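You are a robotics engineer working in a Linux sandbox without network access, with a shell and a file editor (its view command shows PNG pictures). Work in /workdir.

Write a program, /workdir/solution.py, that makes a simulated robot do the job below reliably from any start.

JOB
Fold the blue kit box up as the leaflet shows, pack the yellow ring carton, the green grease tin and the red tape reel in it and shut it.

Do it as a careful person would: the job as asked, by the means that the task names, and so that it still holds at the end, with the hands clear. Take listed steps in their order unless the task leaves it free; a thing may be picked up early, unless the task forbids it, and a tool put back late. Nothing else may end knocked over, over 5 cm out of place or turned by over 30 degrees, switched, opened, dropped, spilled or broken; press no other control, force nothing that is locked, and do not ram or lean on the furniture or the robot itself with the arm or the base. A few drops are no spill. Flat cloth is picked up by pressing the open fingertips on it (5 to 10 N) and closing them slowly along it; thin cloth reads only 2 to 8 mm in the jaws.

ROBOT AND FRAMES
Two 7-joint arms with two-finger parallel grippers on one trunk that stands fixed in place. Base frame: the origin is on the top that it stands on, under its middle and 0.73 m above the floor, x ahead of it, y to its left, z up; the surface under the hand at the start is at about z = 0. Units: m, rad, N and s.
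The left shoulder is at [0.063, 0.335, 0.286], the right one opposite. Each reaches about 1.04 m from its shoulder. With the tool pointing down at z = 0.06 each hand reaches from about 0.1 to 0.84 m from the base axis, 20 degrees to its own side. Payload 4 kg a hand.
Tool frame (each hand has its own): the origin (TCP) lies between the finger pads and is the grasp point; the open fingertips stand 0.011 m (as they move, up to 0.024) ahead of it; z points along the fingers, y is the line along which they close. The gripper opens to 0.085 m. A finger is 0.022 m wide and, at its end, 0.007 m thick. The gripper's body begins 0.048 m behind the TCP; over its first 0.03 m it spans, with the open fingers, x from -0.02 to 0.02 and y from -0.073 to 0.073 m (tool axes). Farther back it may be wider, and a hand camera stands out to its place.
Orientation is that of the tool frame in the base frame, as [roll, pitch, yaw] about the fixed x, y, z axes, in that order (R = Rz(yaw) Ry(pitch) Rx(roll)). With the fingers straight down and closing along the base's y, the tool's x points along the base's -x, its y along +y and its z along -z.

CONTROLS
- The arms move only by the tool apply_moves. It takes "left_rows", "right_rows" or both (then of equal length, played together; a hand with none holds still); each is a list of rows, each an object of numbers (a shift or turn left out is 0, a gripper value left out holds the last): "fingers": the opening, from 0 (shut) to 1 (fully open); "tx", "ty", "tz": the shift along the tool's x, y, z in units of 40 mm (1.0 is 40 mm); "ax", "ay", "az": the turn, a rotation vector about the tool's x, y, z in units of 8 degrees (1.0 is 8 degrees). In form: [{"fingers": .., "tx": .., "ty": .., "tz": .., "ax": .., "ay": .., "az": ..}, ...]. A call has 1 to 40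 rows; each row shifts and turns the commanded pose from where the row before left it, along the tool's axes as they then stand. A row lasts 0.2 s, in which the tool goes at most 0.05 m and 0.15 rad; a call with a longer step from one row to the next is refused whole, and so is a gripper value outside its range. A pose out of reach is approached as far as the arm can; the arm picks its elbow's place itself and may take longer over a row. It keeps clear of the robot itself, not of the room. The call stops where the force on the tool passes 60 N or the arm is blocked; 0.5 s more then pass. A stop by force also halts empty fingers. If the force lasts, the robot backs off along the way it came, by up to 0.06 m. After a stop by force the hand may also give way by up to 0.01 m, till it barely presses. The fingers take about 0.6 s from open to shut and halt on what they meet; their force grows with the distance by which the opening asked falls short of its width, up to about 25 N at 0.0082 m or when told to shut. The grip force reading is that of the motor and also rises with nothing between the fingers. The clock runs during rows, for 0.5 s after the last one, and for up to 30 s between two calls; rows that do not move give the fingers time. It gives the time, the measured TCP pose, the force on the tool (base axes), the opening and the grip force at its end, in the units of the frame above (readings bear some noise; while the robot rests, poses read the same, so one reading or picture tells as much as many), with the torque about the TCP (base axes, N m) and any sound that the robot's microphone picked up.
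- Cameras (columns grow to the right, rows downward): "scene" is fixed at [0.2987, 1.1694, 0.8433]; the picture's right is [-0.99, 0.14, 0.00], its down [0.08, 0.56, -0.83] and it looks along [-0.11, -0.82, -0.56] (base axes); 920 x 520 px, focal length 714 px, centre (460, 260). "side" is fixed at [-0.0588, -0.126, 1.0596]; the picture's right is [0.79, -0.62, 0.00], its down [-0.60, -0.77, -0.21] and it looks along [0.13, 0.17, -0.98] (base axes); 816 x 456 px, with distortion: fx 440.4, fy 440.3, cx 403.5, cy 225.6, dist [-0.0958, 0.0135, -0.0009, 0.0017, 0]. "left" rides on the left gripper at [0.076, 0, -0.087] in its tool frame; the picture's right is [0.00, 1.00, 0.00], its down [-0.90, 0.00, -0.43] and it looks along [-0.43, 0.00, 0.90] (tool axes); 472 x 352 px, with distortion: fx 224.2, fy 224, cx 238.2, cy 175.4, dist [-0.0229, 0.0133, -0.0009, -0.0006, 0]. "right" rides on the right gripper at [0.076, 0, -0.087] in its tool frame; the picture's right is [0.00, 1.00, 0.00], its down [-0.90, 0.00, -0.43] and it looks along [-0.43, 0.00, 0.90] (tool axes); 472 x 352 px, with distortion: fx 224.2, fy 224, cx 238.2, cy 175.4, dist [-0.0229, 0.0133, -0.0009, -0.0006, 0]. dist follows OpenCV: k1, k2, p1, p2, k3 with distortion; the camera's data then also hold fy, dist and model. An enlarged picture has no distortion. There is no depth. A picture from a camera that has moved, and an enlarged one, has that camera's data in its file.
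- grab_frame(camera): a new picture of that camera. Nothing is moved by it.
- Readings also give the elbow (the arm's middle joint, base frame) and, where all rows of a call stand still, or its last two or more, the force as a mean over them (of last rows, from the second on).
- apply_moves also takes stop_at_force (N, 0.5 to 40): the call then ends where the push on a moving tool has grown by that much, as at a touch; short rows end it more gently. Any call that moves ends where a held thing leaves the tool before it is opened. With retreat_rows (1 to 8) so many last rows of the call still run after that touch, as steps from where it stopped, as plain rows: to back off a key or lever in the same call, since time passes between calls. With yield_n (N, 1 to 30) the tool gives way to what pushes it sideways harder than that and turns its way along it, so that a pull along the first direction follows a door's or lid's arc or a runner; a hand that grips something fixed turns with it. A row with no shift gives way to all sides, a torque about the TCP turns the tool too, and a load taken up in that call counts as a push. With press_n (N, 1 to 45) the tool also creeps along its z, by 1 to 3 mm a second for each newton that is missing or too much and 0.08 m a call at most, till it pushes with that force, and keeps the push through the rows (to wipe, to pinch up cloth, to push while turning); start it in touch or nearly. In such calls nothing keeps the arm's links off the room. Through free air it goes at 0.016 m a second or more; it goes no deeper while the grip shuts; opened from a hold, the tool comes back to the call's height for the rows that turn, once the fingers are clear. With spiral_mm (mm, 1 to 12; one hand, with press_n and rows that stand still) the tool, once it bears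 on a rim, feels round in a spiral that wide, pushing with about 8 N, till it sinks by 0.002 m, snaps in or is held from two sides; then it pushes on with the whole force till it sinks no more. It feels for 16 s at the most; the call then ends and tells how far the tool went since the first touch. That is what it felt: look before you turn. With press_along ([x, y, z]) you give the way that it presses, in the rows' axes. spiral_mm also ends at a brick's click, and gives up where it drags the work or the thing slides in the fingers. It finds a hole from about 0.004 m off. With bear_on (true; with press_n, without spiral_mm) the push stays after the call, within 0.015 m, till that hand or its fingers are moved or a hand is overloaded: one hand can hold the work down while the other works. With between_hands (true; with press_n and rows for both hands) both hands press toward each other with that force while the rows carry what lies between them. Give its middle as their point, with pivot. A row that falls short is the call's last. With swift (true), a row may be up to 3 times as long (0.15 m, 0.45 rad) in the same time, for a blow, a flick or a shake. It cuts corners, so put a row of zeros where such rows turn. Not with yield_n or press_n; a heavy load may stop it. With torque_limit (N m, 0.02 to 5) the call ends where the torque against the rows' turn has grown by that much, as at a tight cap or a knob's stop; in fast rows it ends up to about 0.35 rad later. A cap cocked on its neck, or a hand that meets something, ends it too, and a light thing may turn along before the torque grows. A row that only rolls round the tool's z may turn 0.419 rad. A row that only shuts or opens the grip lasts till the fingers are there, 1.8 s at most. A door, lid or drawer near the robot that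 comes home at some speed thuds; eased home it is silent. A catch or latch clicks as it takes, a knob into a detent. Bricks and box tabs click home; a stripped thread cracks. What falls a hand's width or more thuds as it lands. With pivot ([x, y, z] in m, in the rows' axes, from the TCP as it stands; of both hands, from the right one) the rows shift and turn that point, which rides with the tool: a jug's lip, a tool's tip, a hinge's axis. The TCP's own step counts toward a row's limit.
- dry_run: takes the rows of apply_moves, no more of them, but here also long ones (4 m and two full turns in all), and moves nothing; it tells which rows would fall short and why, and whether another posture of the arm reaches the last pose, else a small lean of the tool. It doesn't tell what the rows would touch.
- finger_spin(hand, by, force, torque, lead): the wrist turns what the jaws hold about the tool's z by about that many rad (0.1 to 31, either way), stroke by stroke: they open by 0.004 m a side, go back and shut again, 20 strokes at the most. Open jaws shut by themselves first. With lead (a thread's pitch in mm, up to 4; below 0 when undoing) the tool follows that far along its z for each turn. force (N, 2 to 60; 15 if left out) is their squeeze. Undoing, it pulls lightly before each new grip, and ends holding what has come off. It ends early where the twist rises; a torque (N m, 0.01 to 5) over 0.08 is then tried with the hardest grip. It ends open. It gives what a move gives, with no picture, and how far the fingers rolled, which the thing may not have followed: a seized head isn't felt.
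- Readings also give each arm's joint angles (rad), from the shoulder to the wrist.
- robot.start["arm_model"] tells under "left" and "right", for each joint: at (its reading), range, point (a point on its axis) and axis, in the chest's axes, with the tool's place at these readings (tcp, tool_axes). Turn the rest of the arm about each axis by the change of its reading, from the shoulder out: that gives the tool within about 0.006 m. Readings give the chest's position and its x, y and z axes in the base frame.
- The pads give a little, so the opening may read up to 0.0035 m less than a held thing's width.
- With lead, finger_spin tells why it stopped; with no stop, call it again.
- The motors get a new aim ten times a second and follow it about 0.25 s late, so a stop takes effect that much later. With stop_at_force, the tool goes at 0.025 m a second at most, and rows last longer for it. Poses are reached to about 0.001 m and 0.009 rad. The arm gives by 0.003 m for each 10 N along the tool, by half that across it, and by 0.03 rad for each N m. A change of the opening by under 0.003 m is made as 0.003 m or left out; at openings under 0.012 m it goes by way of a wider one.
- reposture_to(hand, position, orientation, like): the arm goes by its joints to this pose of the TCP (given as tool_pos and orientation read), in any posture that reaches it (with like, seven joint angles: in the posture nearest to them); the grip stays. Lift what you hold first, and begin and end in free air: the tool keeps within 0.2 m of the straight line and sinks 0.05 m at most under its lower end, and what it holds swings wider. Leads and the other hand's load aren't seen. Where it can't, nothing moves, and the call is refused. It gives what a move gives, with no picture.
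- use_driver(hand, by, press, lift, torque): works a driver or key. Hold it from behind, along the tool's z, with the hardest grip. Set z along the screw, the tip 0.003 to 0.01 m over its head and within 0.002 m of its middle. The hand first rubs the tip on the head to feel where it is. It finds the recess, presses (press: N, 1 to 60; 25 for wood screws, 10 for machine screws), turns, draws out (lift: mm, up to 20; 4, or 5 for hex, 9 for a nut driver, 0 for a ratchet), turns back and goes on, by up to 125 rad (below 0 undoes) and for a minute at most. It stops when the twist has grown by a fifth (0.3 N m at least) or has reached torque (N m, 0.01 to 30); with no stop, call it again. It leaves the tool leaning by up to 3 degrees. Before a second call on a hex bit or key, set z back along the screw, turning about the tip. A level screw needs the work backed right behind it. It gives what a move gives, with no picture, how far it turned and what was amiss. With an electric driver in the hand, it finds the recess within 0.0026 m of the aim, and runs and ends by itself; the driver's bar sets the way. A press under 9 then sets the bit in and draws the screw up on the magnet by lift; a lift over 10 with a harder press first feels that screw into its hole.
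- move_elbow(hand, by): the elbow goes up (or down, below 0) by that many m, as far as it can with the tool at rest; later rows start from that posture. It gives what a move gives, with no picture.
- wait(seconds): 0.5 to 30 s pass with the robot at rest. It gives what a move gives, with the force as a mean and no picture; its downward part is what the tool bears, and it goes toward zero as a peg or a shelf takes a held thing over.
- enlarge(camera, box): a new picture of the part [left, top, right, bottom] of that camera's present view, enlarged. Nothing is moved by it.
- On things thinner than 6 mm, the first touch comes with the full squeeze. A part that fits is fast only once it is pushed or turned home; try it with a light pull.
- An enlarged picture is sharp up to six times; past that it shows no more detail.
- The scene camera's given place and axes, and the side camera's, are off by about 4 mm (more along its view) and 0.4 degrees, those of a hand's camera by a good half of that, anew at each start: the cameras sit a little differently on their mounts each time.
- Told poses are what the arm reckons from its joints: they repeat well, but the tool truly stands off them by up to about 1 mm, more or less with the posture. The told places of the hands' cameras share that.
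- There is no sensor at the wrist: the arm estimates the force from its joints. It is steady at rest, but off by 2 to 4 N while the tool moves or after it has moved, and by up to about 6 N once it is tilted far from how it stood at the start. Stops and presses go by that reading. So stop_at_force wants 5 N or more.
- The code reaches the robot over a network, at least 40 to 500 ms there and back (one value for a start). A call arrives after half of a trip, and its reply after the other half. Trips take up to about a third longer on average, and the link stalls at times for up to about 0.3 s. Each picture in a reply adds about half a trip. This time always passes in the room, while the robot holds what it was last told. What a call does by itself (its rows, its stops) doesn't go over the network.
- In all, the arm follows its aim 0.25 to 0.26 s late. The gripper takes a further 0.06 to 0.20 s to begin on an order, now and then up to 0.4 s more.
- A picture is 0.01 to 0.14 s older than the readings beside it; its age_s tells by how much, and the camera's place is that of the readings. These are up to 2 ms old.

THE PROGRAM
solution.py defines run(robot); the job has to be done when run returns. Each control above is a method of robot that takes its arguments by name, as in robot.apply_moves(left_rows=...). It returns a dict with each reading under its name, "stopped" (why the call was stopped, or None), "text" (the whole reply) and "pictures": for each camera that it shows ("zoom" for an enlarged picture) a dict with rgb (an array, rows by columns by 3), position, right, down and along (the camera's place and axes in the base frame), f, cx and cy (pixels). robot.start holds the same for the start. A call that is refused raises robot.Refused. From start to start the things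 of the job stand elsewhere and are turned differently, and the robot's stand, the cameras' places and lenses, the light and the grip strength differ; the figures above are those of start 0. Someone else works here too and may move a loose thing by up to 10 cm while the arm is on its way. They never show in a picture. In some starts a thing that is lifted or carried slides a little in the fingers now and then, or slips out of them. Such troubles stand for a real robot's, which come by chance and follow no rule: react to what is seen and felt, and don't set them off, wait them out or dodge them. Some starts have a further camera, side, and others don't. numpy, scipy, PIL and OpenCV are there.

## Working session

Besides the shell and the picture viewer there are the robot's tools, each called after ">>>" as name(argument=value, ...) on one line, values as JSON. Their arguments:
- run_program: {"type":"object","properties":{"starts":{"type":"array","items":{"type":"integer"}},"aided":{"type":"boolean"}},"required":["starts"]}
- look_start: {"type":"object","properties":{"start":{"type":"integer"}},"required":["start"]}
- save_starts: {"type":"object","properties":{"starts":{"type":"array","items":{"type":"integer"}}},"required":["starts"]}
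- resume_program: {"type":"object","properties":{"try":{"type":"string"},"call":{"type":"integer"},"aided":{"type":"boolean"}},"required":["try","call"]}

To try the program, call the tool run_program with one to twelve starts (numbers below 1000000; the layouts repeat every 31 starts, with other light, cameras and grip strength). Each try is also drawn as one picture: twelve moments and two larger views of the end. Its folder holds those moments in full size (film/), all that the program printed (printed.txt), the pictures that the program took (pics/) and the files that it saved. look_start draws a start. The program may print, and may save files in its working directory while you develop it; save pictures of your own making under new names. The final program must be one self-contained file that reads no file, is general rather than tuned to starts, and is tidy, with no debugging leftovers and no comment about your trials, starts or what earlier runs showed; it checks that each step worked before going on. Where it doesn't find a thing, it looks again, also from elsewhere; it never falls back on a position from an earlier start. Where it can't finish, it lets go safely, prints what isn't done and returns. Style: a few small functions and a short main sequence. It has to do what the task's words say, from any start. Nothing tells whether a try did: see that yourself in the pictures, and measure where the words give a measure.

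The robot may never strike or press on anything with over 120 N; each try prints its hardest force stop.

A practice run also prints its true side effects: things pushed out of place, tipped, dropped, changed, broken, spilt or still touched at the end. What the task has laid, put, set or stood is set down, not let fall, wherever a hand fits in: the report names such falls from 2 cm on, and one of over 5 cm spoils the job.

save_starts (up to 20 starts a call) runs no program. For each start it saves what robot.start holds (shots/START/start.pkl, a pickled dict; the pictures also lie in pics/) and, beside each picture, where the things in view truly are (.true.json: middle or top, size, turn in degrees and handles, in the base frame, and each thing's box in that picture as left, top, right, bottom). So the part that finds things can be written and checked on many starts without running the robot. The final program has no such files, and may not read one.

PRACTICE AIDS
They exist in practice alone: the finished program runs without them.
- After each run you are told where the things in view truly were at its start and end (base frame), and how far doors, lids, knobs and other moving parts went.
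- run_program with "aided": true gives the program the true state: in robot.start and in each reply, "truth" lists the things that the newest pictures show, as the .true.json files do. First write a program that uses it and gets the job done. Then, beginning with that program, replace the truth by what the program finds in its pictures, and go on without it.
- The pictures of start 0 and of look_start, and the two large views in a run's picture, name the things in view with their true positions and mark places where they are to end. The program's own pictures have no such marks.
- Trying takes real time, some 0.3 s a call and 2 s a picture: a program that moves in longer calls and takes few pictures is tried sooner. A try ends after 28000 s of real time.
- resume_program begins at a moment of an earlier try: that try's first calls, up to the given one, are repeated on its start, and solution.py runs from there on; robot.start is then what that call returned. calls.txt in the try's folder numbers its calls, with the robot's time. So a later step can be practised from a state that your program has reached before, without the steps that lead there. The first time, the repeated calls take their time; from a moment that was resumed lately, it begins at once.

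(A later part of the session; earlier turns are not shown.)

>>> resume_program(try="096_start45", call=198, aided=true)

```text
start 45: the program ran to its end; ended at 461 s after 17 calls; force stops 0; side effects: kit box lid is still touched; picture: runs/097_start45/film.png
truly, at the start (base frame, m): blue kit box middle [0.15, -0.143, 0.002], turned 176.0 degrees; yellow ring carton middle [0.14, 0.153, 0.009], turned -41.0 degrees; blue kit box inside top [0.15, -0.144, 0.003], turned 176.0 degrees; green grease tin middle [0.098, -0.57, 0.009], turned 134.0 degrees; red tape reel middle [-0.002, -0.47, 0.009], turned -51.0 degrees; leaflet middle [0.445, -0.283, 0.133], turned -97.0 degrees; blue kit box left front ear middle [0.257, -0.047, 0.002], turned to 0.0 degrees (shut 90.0, open 0.0); blue kit box left side middle [0.251, -0.149, 0.002], turned to 0.0 degrees (shut 90.0, open 0.0); blue kit box left lid wing middle [0.229, -0.348, 0.002], turned to 0.0 degrees (shut 90.0, open 0.0); blue kit box left back ear middle [0.244, -0.249, 0.002], turned to 0.0 degrees (shut 90.0, open 0.0); blue kit box lid flap middle [0.132, -0.431, 0.002], turned to 0.0 degrees (shut 90.0, open 0.0)
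truly, at the end (base frame, m): blue kit box middle [0.506, 0.336, 0.002], turned 168.0 degrees; yellow ring carton middle [0.14, 0.153, 0.009], turned -41.0 degrees; blue kit box inside top [0.506, 0.334, 0.003], turned 168.0 degrees; green grease tin middle [0.098, -0.57, 0.009], turned 134.0 degrees; red tape reel middle [-0.002, -0.47, 0.009], turned -51.0 degrees; blue kit box left lid wing middle [0.556, 0.121, 0.002], turned to 0.7 degrees (shut 90.0, open 0.0); blue kit box right lid wing middle [0.392, 0.155, 0.016], turned to 96.4 degrees (shut 90.0, open 0.0); blue kit box lid middle [0.466, 0.142, 0.002], turned to 0.0 degrees (shut 90.0, open 0.0); blue kit box lid flap middle [0.448, 0.053, 0.002], turned to 0.3 degrees (shut 90.0, open 0.0); blue kit box back wall middle [0.486, 0.236, 0.002], turned to -0.0 degrees (shut 90.0, open 0.0); blue kit box left back ear middle [0.548, 0.246, 0.021], turned to 87.2 degrees (shut 90.0, open 0.0); blue kit box right back ear middle [0.432, 0.271, 0.021], turned to 88.8 degrees (shut 90.0, open 0.0); blue kit box left side middle [0.586, 0.319, 0.021], turned to 89.7 degrees (shut 90.0, open 0.0); blue kit box right side middle [0.427, 0.352, 0.021], turned to 89.7 degrees (shut 90.0, open 0.0); blue kit box inner wall middle [0.522, 0.409, 0.021], turned to 84.1 degrees (shut 90.0, open 0.0); blue kit box wall top middle [0.522, 0.412, 0.04], turned to 94.8 degrees (shut 90.0, open 0.0)
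truly, parts that move: blue kit box left front ear turns from 90 (shut) to 0 (open) degrees: 0 at the start, -39.2 to 94 on the way, 89.5 at the end; blue kit box left side turns from 90 (shut) to 0 (open) degrees: 0 at the start, 0 to 144.3 on the way, 89.7 at the end; blue kit box left lid wing turns from 90 (shut) to 0 (open) degrees: 0 at the start, 0 to 0.7 on the way, 0.7 at the end; blue kit box left back ear turns from 90 (shut) to 0 (open) degrees: 0 at the start, -39.2 to 87.4 on the way, 87.2 at the end; blue kit box lid flap turns from 90 (shut) to 0 (open) degrees: 0 at the start, 0 to 0.3 on the way, 0.3 at the end; blue kit box lid turns from 90 (shut) to 0 (open) degrees: 0 at the start, -0.7 to 0.2 on the way, 0 at the end; blue kit box front wall turns from 90 (shut) to 0 (open) degrees: -0 at the start, -0.4 to 90.8 on the way, 89.3 at the end; blue kit box wall top turns from 90 (shut) to 0 (open) degrees: 0 at the start, -0.1 to 94.9 on the way, 94.8 at the end
[198 438s] left lid wing L0/0
  push -1 F[-1  2  8]e[-1.  -0.4  4.6] F[ 4 11 31]e[-0.9 -0.4 18.3]
  push 1 F[-8  0  2]e[-5.2 -1.   2.4] F[-11   0   1]e[-7.1 -1.4  2.9] F[-12   0   2]e[-8.1 -1.8  3.3] 
 stopped in row 9 (left hand): the arm was blocked (forearm on something outside); the commanded pose is now the measured one
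left tip in box [-79.5 208.3   7.8] open 45.3 F [-0.5 -0.8  1.1] tq [-0.1  0.1 -0. ] elbow [385.9 232.  534.1] [386.2 233.2 533.9] tcp [553.4 113.3  28.9] z [-1.9 -1.7 -9.7]
right tip in box [ 37.6 205.8   6.3] open 0.0 F [1.1 0.8 3. ] tq [-0.2  0.1  0.2] elbow [217.  -39.9 547.9] [210.2 -36.4 547.7] tcp [425.3 135.3  28.6] z [ 3.9 -0.5 -9.2]
room (np.float64(0.0), np.float64(0.0), np.float64(32.0)) [[-535.0788102781734, -1042.7290562767525], [992.85637248851, 1211.2487005044106]]
end 460s cpu 1
```

>>> resume_program(try="096_start45", call=227, aided=true)

```text
start 45: the program ran to its end; ended at 526 s after 18 calls; force stops 0; side effects: none; picture: runs/098_start45/film.png
truly, at the start (base frame, m): blue kit box middle [0.15, -0.143, 0.002], turned 176.0 degrees; yellow ring carton middle [0.14, 0.153, 0.009], turned -41.0 degrees; blue kit box inside top [0.15, -0.144, 0.003], turned 176.0 degrees; green grease tin middle [0.098, -0.57, 0.009], turned 134.0 degrees; red tape reel middle [-0.002, -0.47, 0.009], turned -51.0 degrees; leaflet middle [0.445, -0.283, 0.133], turned -97.0 degrees; blue kit box left front ear middle [0.257, -0.047, 0.002], turned to 0.0 degrees (shut 90.0, open 0.0); blue kit box left side middle [0.251, -0.149, 0.002], turned to 0.0 degrees (shut 90.0, open 0.0); blue kit box left lid wing middle [0.229, -0.348, 0.002], turned to 0.0 degrees (shut 90.0, open 0.0); blue kit box left back ear middle [0.244, -0.249, 0.002], turned to 0.0 degrees (shut 90.0, open 0.0); blue kit box lid flap middle [0.132, -0.431, 0.002], turned to 0.0 degrees (shut 90.0, open 0.0)
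truly, at the end (base frame, m): blue kit box middle [0.506, 0.338, 0.002], turned 168.0 degrees; yellow ring carton middle [0.14, 0.153, 0.009], turned -41.0 degrees; blue kit box inside top [0.505, 0.336, 0.003], turned 168.0 degrees; green grease tin middle [0.098, -0.57, 0.009], turned 134.0 degrees; red tape reel middle [-0.002, -0.47, 0.009], turned -51.0 degrees; blue kit box left lid wing middle [0.538, 0.127, 0.016], turned to 97.5 degrees (shut 90.0, open 0.0); blue kit box right lid wing middle [0.391, 0.158, 0.016], turned to 96.3 degrees (shut 90.0, open 0.0); blue kit box lid middle [0.465, 0.145, 0.002], turned to 0.1 degrees (shut 90.0, open 0.0); blue kit box lid flap middle [0.446, 0.055, 0.002], turned to 0.5 degrees (shut 90.0, open 0.0); blue kit box back wall middle [0.485, 0.239, 0.002], turned to -0.1 degrees (shut 90.0, open 0.0); blue kit box right back ear middle [0.431, 0.273, 0.021], turned to 88.8 degrees (shut 90.0, open 0.0); blue kit box left back ear middle [0.547, 0.248, 0.021], turned to 87.2 degrees (shut 90.0, open 0.0); blue kit box right side middle [0.426, 0.354, 0.021], turned to 89.7 degrees (shut 90.0, open 0.0); blue kit box left side middle [0.585, 0.321, 0.021], turned to 89.7 degrees (shut 90.0, open 0.0); white wheel adapter middle [0.295, 0.4, 0.03], turned -20.0 degrees; blue kit box wall top middle [0.522, 0.415, 0.04], turned to 94.8 degrees (shut 90.0, open 0.0)
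truly, parts that move: blue kit box left front ear turns from 90 (shut) to 0 (open) degrees: 0 at the start, 0 to 89.5 on the way, 89.5 at the end; blue kit box left side turns from 90 (shut) to 0 (open) degrees: 0 at the start, 0 to 89.7 on the way, 89.7 at the end; blue kit box left lid wing turns from 90 (shut) to 0 (open) degrees: 0 at the start, 0 to 163.6 on the way, 97.5 at the end; blue kit box left back ear turns from 90 (shut) to 0 (open) degrees: 0 at the start, 0 to 87.2 on the way, 87.2 at the end; blue kit box lid flap turns from 90 (shut) to 0 (open) degrees: 0 at the start, 0 to 0.5 on the way, 0.5 at the end; blue kit box right lid wing turns from 90 (shut) to 0 (open) degrees: 96.4 at the start, 96.3 to 96.4 on the way, 96.3 at the end; blue kit box lid turns from 90 (shut) to 0 (open) degrees: 0 at the start, 0 to 0.2 on the way, 0.1 at the end; blue kit box back wall turns from 90 (shut) to 0 (open) degrees: -0 at the start, -0.2 to -0 on the way, -0.1 at the end
[227 485s] left lid wing L0/0
  push -1 F[0 2 6]e[-0.4  0.2  4.2] F[ 6 14 38]e[-0.3 -0.2 23.2]
  push 1 F[-8  1  2]e[-5.2  0.2  2.5] F[-12   1   1]e[-8.1  0.1  3.1] F[-13   1   2]e[-9.  -0.   3.6] > llw=98 mv4 
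end 525s cpu 4
```

>>> resume_program(try="096_start39", call=225, aided=true)

```text
start 39: the program ran to its end; ended at 492 s after 19 calls; force stops 0; side effects: none; picture: runs/099_start39/film.png
truly, at the start (base frame, m): blue kit box middle [0.214, 0.049, 0.002], turned -172.0 degrees; yellow ring carton middle [0.186, 0.325, 0.009], turned 36.0 degrees; blue kit box inside top [0.214, 0.047, 0.003], turned -172.0 degrees; green grease tin middle [0.176, -0.363, 0.009], turned 133.0 degrees; red tape reel middle [0.038, -0.222, 0.009], turned 64.0 degrees; leaflet middle [0.511, -0.101, 0.133], turned -90.0 degrees; blue kit box left side middle [0.314, 0.063, 0.002], turned to 0.0 degrees (shut 90.0, open 0.0); blue kit box left lid wing middle [0.332, -0.137, 0.002], turned to 0.0 degrees (shut 90.0, open 0.0); blue kit box left front ear middle [0.3, 0.164, 0.002], turned to 0.0 degrees (shut 90.0, open 0.0); blue kit box lid flap middle [0.253, -0.237, 0.002], turned to 0.0 degrees (shut 90.0, open 0.0); blue kit box left back ear middle [0.327, -0.037, 0.002], turned to 0.0 degrees (shut 90.0, open 0.0); blue kit box lid middle [0.241, -0.147, 0.002], turned to 0.0 degrees (shut 90.0, open 0.0); blue kit box front wall middle [0.2, 0.149, 0.002], turned to -0.0 degrees (shut 90.0, open 0.0); blue kit box wall top middle [0.197, 0.172, 0.002], turned to 0.0 degrees (shut 90.0, open 0.0); blue kit box inner wall middle [0.194, 0.194, 0.002], turned to 0.0 degrees (shut 90.0, open 0.0); blue kit box back wall middle [0.228, -0.052, 0.002], turned to -0.0 degrees (shut 90.0, open 0.0)
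truly, at the end (base frame, m): blue kit box middle [0.315, 0.226, 0.002], turned -47.0 degrees; yellow ring carton middle [0.162, 0.511, 0.009], turned 1.0 degrees; blue kit box inside top [0.316, 0.227, 0.003], turned -47.0 degrees; green grease tin middle [0.176, -0.363, 0.009], turned 133.0 degrees; red tape reel middle [0.038, -0.222, 0.009], turned 64.0 degrees; blue kit box right lid wing middle [0.513, 0.306, 0.016], turned to 90.4 degrees (shut 90.0, open 0.0); blue kit box left lid wing middle [0.409, 0.418, 0.016], turned to 93.8 degrees (shut 90.0, open 0.0); blue kit box lid middle [0.459, 0.36, 0.002], turned to 0.0 degrees (shut 90.0, open 0.0); blue kit box back wall middle [0.389, 0.295, 0.002], turned to -0.0 degrees (shut 90.0, open 0.0); blue kit box left back ear middle [0.332, 0.323, 0.021], turned to 87.8 degrees (shut 90.0, open 0.0); blue kit box right back ear middle [0.412, 0.235, 0.021], turned to 91.4 degrees (shut 90.0, open 0.0); blue kit box lid flap middle [0.526, 0.422, 0.002], turned to 0.2 degrees (shut 90.0, open 0.0); blue kit box left side middle [0.259, 0.286, 0.021], turned to 89.9 degrees (shut 90.0, open 0.0); blue kit box right side middle [0.37, 0.166, 0.021], turned to 89.9 degrees (shut 90.0, open 0.0); blue kit box wall top middle [0.257, 0.172, 0.04], turned to 91.5 degrees (shut 90.0, open 0.0); blue kit box inner wall middle [0.26, 0.175, 0.021], turned to 87.4 degrees (shut 90.0, open 0.0)
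truly, parts that move: blue kit box left side turns from 90 (shut) to 0 (open) degrees: 0 at the start, 0 to 146.6 on the way, 89.9 at the end; blue kit box left lid wing turns from 90 (shut) to 0 (open) degrees: 0 at the start, -0.1 to 169 on the way, 93.8 at the end; blue kit box left front ear turns from 90 (shut) to 0 (open) degrees: 0 at the start, -40.4 to 91.2 on the way, 89.5 at the end; blue kit box lid flap turns from 90 (shut) to 0 (open) degrees: 0 at the start, 0 to 0.2 on the way, 0.2 at the end; blue kit box left back ear turns from 90 (shut) to 0 (open) degrees: 0 at the start, -40.4 to 88.1 on the way, 87.8 at the end; blue kit box lid turns from 90 (shut) to 0 (open) degrees: 0 at the start, -0.5 to 0.2 on the way, 0 at the end; blue kit box front wall turns from 90 (shut) to 0 (open) degrees: -0 at the start, -0 to 90.9 on the way, 89.2 at the end; blue kit box wall top turns from 90 (shut) to 0 (open) degrees: 0 at the start, 0 to 91.6 on the way, 91.5 at the end
[225 456s] right lid wing L0/0
  push -1 F[ 0 -2  4]e[0.  2.3 4.2] F[ 1 -4  8]e[-0.   2.5  8. ] F[  3 -10  23]e[-0.9  5.4 23.4]
  push 1 F[5 1 3]e[3.7 0.2 3.2] F[10  2  4]e[7.3 0.8 3.7] F[12  2  3]e[8.4 1.2 4.1] F[12  3  2]e[8.7 1.4 4.2] > rlw=90 mv4 
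end 491s cpu 2
```

```bash
cd /workdir; ls; wc -l src/*.py; cat mk2
```

```text
ch.py
col.py
col2.py
exp
fake.py
geo.py
i0.py
i1.py
i1s.py
i2.py
layouts.py
lib.py
map1.py
mk
mk2
mont.py
ov.py
pics
rect.py
runs
shots
solution.py
src
src_bak1
src_bak2
src_bak3
start0
t1.py
t2.py
t3.py
t4.py
t5.py
topview.py
v
v1.py
v2.py
v3.py
v4.py
v4s.py
v5.py
v6.py
v7.py
v8.py
v8s.py
vlog.py
  326 src/a_geom.py
  404 src/b_vision.py
  468 src/c_motion.py
  418 src/d_jobs.py
   25 src/dev.py
  298 src/e_main.py
 1939 total
#!/bin/sh
cd /workdir; cat src/a_geom.py src/b_vision.py src/c_motion.py $(ls src/d_*.py src/e_*.py 2>/dev/null) src/dev.py "$@" > solution.py
```

```bash
cd /workdir; cat src/a_geom.py
```

```text
"""Fold the blue kit box, pack the carton, the tin and the reel in it and shut it.

Lengths are in mm and angles in degrees, except where the robot is spoken to.
Poses are 4 x 4 matrices, and most functions take whole arrays of them.
"""
import re
from collections import Counter, namedtuple
from contextlib import suppress
from functools import cached_property, partial
from types import SimpleNamespace

import cv2
import numpy as np
from scipy import ndimage
from scipy.optimize import least_squares
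from scipy.spatial.transform import Rotation

X, Y, Z = range(3)
LEFT, RIGHT = 1, -1
HANDS = {LEFT: "left", RIGHT: "right"}
RNG = np.random.default_rng(0)


class Trouble(Exception):
    """A step did not go as planned."""


# ---------------------------------------------------------------- geometry

def sin(angle):
    return np.sin(np.radians(angle))


def cos(angle):
    return np.cos(np.radians(angle))


def bearing(x, y):
    return np.degrees(np.arctan2(y, x))


def wrap(angle):
    return (angle + 180) % 360 - 180


def length(vectors):
    return np.sqrt(np.einsum("...i,...i", vectors, vectors))


def shift(x=0.0, y=0.0, z=0.0):
    pose = np.tile(np.eye(4), np.broadcast(x, y, z).shape + (1, 1))
    pose[..., 0, 3], pose[..., 1, 3], pose[..., 2, 3] = x, y, z
    return pose


def turn(axis, angle):
    i, j = (axis + 1) % 3, (axis + 2) % 3
    pose = np.tile(np.eye(4), np.shape(angle) + (1, 1))
    pose[..., i, i] = pose[..., j, j] = cos(angle)
    pose[..., j, i], pose[..., i, j] = sin(angle), -sin(angle)
    return pose


def place(x, y, yaw):
    return shift(x, y) @ turn(Z, yaw)


def spot_of(pose):
    """The x, y and yaw of a pose."""
    return pose[0, 3], pose[1, 3], bearing(pose[0, 0], pose[1, 0])


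def inverse(pose):
    return np.linalg.inv(pose)


def apply(pose, points):
    return points @ pose[..., :3, :3].swapaxes(-1, -2) + pose[..., None, :3, 3]


def aim(yaw, lean_x=0.0, lean_y=0.0):
    """Fingers down and hand camera toward yaw, the wrist leaning toward +x and +y."""
    return turn(X, -lean_y) @ turn(Y, lean_x) @ turn(Z, yaw) @ turn(X, 180)


def search(cost, ranges, islands=16, rounds=18, size=24, guess=None, enough=-np.inf):
    """Minimise cost by cross-entropy searches run side by side, dropping the poor ones.

    ranges maps each name to (low, high) or to a list of choices. cost is given all
    candidates at once, as columns under those names. Returns the best and its cost.
    """
    names = list(ranges)
    chosen = np.array([isinstance(ranges[name], list) for name in names])
    low, high = np.array([(min(ranges[name]), max(ranges[name])) for name in names], float).T
    mean = RNG.uniform(low, high, (islands, len(names)))
    for i, name in enumerate(names):
        if chosen[i]:
            mean[:, i] = RNG.permutation(np.resize(RNG.permutation(ranges[name]), islands))
        if guess and name in guess:
            mean[:max(1, islands // 4), i] = guess[name]
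    spread = np.tile(np.where(chosen, 0, (high - low) / 4), (islands, 1))
    best = mean
    for step in range(rounds):
        trials = mean[:, None] + spread[:, None] * RNG.normal(size=(len(mean), size, len(names)))
        trials = np.clip(trials, low, high)
        trials[:, 0], trials[:, 1] = best, mean
        columns = trials.reshape(-1, len(names)).T[..., None]
        costs = cost(SimpleNamespace(**dict(zip(names, columns)))).reshape(-1, size)
        elite = np.take_along_axis(trials, costs.argsort(1)[:, :size // 5, None], 1)
        spread = 0.55 * spread + 0.5 * np.sqrt(((elite - mean[:, None]) ** 2).mean(1))
        keep = costs.min(1).argsort()[:max(2, len(mean) // 2) if step % 4 == 3 else None]
        best, mean, spread = elite[keep, 0], elite[keep].mean(1), spread[keep]
        if costs.min() <= enough:
            break
    return SimpleNamespace(**dict(zip(names, best[0]))), costs.min()


def one(choice):
    """A result of search in the form in which its cost takes candidates."""
    return SimpleNamespace(**{name: np.full((1, 1), value) for name, value in vars(choice).items()})


# ---------------------------------------------------------------- the arms

UPPER_ARM, FOREARM, WRIST_TO_TOOL = 421, 314, 310
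OPEN, PAD_HALF_WIDTH, PAD_THICKNESS = 85, 11, 7
HAND_CAMERA = shift(76, 0, -87) @ turn(Y, -25.5) @ turn(Z, 90)
FINGER_BALLS = 8
PALM_BALLS = [(0, 0, -95, 40), (80, 0, -92, 21), (50, 0, -108, 16), (-46, 0, -100, 26),
              (0, 0, -140, 46), (55, 20, -160, 28), (55, -20, -160, 28), (0, 0, -195, 46)]
HAND_BALLS = FINGER_BALLS + 2 + len(PALM_BALLS)


def tip(width):
    """How far the fingertips stand ahead of the tool's origin at this opening."""
    return np.sqrt(57.5 ** 2 - (37 - (OPEN - width) / 2) ** 2) - 33


def shoulder(side):
    return shift(60, 330 * side, 286)


def joints(tool, side):
    """Joints 1, 2 and 4 to 7 that put the tool there with the elbow straight up."""
    wrist = tool[..., :3, 3] - WRIST_TO_TOOL * tool[..., :3, 2] - shoulder(side)[..., :3, 3]
    span = np.clip(length(wrist), 150, UPPER_ARM + FOREARM - 1)
    bend = np.arccos((span ** 2 - UPPER_ARM ** 2 - FOREARM ** 2) / (2 * UPPER_ARM * FOREARM))
    azimuth = bearing(wrist[..., 0], wrist[..., 1])
    stoop = (bearing(wrist[..., 2], length(wrist[..., :2]))
             - bearing(UPPER_ARM + FOREARM * np.cos(bend), FOREARM * np.sin(bend)))
    hand = turn(Y, -stoop - np.degrees(bend)) @ turn(Z, -azimuth) @ tool
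    return np.stack([azimuth, stoop, np.degrees(bend), bearing(hand[..., 0, 2], hand[..., 1, 2]),
                     bearing(hand[..., 2, 2], length(hand[..., :2, 2])),
                     bearing(hand[..., 2, 0], -hand[..., 2, 1])], -1)


def tool_pose(angles, side):
    azimuth, stoop, bend, twist, nod, roll = np.moveaxis(angles, -1, 0)
    return (shoulder(side) @ turn(Z, azimuth) @ turn(Y, stoop) @ shift(z=UPPER_ARM)
            @ turn(Y, bend) @ shift(z=FOREARM) @ turn(Z, twist) @ turn(Y, nod)
            @ turn(Z, roll + 180) @ shift(z=WRIST_TO_TOOL))


def elbow_place(angles, side):
    azimuth, stoop = angles[..., 0], angles[..., 1]
    way = np.stack([sin(stoop) * cos(azimuth), sin(stoop) * sin(azimuth), cos(stoop)], -1)
    return shoulder(side)[..., :3, 3] + UPPER_ARM * way


def joint_slack(tool, side, angles):
    """How far, about in mm, the arm is from its limits and from a straight wrist."""
    span = length(tool[..., :3, 3] - WRIST_TO_TOOL * tool[..., :3, 2] - shoulder(side)[..., :3, 3])
    azimuth, _, _, twist, nod, roll = np.moveaxis(angles, -1, 0)
    return np.min([span - 265, 710 - span, 160 - abs(azimuth), 2 * (110 - nod), 155 - abs(roll),
                   150 * (sin(nod) * (cos(twist) + 0.5 * abs(sin(twist))) - 0.2)], 0)


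def hand_balls(width):
    """Balls (x, y, z, radius) that cover a hand, in its tool frame; fingers first."""
    end, face = tip(width), width / 2
    finger = [(-6.5, face + 3.5, end - 4.5, 5), (6.5, face + 3.5, end - 4.5, 5),
              (0, face + 4, end - 21, 11), (0, face + 14, end - 46, 18)]
    knuckle = (0, 43 + 0.07 * width, -64 - 0.2 * width, 24)
    return np.array([(x, y * half, z, radius) for x, y, z, radius in finger + [knuckle]
                     for half in (1, -1)] + PALM_BALLS)


def arm_balls(tool, width, side, angles):
    """Middles and radii of balls that cover hand and arm, for a row of poses and openings."""
    hand = np.array([hand_balls(w) for w in np.broadcast_to(width, tool.shape[-3])])
    top, elbow = shoulder(side)[..., :3, 3], elbow_place(angles, side)
    wrist = tool[..., :3, 3] - WRIST_TO_TOOL * tool[..., :3, 2]
    limbs = ([wrist + 55 * tool[..., :3, 2]] + [wrist + s * (elbow - wrist) for s in (0, .25, .5, .75)]
             + [elbow + s * (top - elbow) for s in (0, .2, .4, .58)])
    middles = np.concatenate([apply(tool, hand[..., :3]), np.stack(limbs, -2)], -2)
    radii = np.r_[hand[0, :, 3], 52, 66, 54, 56, 64, 80, 66, 60, 56]
    return middles.astype(np.float32), radii.astype(np.float32)


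def gap_between(first, second):
    """The least gap between two sets of balls."""
    (a, a_radii), (b, b_radii) = first, second
    squares = (a * a).sum(-1)[..., None] + (b * b).sum(-1)[..., None, :] - 2 * a @ b.swapaxes(-1, -2)
    return (np.sqrt(np.maximum(squares, 0)) - (a_radii[:, None] + b_radii)).min((-1, -2))


# ---------------------------------------------------------------- the box and what goes in it

CARD, WALL_HEIGHT, ITEM_HEIGHT = 3, 42, 18
Panel = namedtuple("Panel", "parent hinge outline")
Block = namedtuple("Block", "into half rounding")


def blank():
    """The flat blank: x across it, y toward the lid. A hinge is (x, y, outward direction)."""
    def mirrored(half):
        return half + [(-x, y) for x, y in half[::-1]]

    panels = {
        "base": Panel(None, None, mirrored([(81.5, -81.6), (81.5, 81.7)])),
        "front wall": Panel("base", (0, -81.6, -90), mirrored([(83, -120.6), (83, -81.6)])),
        "wall top": Panel("front wall", (0, -120.6, -90), mirrored([(79, -127.5), (79, -120.6)])),
        "inner wall": Panel("wall top", (0, -127.5, -90), mirrored([(76, -163.5), (79, -127.5)])),
        "back wall": Panel("base", (0, 81.7, 90), mirrored([(83, 81.7), (83, 120.5)])),
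        "lid": Panel("back wall", (0, 120.5, 90), mirrored([(77, 120.5), (77, 273.6)])),
        "lid flap": Panel("lid", (0, 273.6, 90), mirrored([(72, 273.6), (60, 304)]))}
    for name, s in (("left", -1), ("right", 1)):
        side = name + " side"
        for part, parent, (x, y, outward), outline in (
                (" side", "base", (81.5, 0, 90 - 90 * s),
                 [(81.5, -78.3), (120.5, -78.3), (120.5, 78.3), (81.5, 78.3)]),
                (" front ear", side, (102, -78.3, -90),
                 [(84.5, -127.5), (108, -127.5), (119, -108), (119, -78.3), (84.5, -78.3)]),
                (" back ear", side, (102, 78.3, 90),
                 [(84.5, 78.3), (119, 78.3), (119, 105), (108, 124), (84.5, 124)]),
                (" lid wing", "lid", (77, 208, 90 - 90 * s),
                 [(77, 127), (83, 128), (89, 131.5), (97, 140.5), (103, 150.5), (107.5, 162),
                  (107.5, 255), (77, 266)])):
            panels[name + part] = Panel(parent, (s * x, y, outward),
                                        [(s * u, v) for u, v in outline[::s]])
    return panels


PANELS = blank()
HINGES = list(PANELS)[1:]
SIDES = ["left side", "right side"]
EARS = [name for name in HINGES if name.endswith("ear")]
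WINGS = [name for name in HINGES if name.endswith("wing")]
ROLLED = ["front wall", "wall top", "inner wall"]
BOUNDS = {name: np.c_[(np.min(panel.outline, 0), np.max(panel.outline, 0)), (0, CARD)]
          for name, panel in PANELS.items()}
INSIDE = np.array([(-68, -61), (68, 64.5)])
Item = namedtuple("Item", "colour length width round")
ITEMS = {"ring carton": Item("yellow", 70, 42, False), "grease tin": Item("green", 50, 50, True),
         "tape reel": Item("red", 54, 54, True)}


def carried_by(names):
    """These panels and all that hang on them."""
    children = [name for name in HINGES if PANELS[name].parent in names]
    return [*names, *carried_by(children)] if children else list(names)


def folded(angles):
    """For each panel, the move from the flat blank to its place at these hinge angles."""
    poses = {"base": shift()}
    for name in HINGES:
        hinge = shift(z=CARD / 2) @ place(*PANELS[name].hinge)
        poses[name] = poses[PANELS[name].parent] @ hinge @ turn(Y, -angles[name]) @ inverse(hinge)
    return poses


def border(outline, step):
    """Points along a closed outline, and the outline's direction at each."""
    points, ways = [], []
    for a, b in zip(np.array(outline, float), np.roll(outline, -1, 0)):
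        count = int(np.ceil(length(b - a) / step))
        points += [a + (b - a) * (i + 0.5) / count for i in range(count)]
        ways += [(b - a) / length(b - a)] * count
    return np.array(points), np.array(ways)


def lifted(points, z):
    return np.c_[points, np.full(len(points), z)]


def box_points(angles, step, panels=PANELS):
    """Points along the edges of the panels, in the box's frame."""
    return np.vstack([apply(pose, lifted(np.vstack([border(PANELS[name].outline, step)[0],
                                                    PANELS[name].outline]), CARD / 2))
                      for name, pose in folded(angles).items() if name in panels])


def standing(angles, but=()):
    """The panels that stand off the table, as blocks in the box's frame."""
    return [Block(shift(*-BOUNDS[name].mean(0)) @ inverse(pose), np.ptp(BOUNDS[name], axis=0) / 2, 0)
            for name, pose in folded(angles).items() if name not in but
            and apply(pose, lifted(PANELS[name].outline, 0))[:, 2].max() > 8]


def item_block(name, pose):
    item = ITEMS[name]
    rounding = item.round * item.width / 2
    return Block(inverse(pose @ shift(z=ITEM_HEIGHT / 2)),
                 np.array([item.length / 2 - rounding, item.width / 2 - rounding, ITEM_HEIGHT / 2]), rounding)


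def gap_to_blocks(middles, radii, blocks):
    """The least gap between each set of balls and the blocks."""
    points = middles.reshape(-1, 3).T.astype(np.float32)
    gap = np.full(points.shape[1], 999, np.float32)
    for into, half, rounding in blocks:
        into = into.astype(np.float32)
        x, y, z = abs(into[:3, :3] @ points + into[:3, 3:]) - half[:, None].astype(np.float32)
        flat = np.hypot(np.maximum(x, 0), np.maximum(y, 0)) + np.minimum(np.maximum(x, y), 0) - rounding
        gap = np.minimum(gap, np.where(z > 0, np.hypot(np.maximum(flat, 0), z), flat))
    return (gap.reshape(middles.shape[:-1]) - radii).min(-1)


def item_rim(name, z=0.0):
    item = ITEMS[name]
    if item.round:
        ways = np.arange(0, 360, 15)
        return lifted(np.c_[cos(ways), sin(ways)] * item.width / 2, z)
    corners = np.array([(1, 1), (-1, 1), (-1, -1), (1, -1)]) * (item.length, item.width) / 2
    return lifted(np.r_[corners, border(corners, 20)[0]], z)
```

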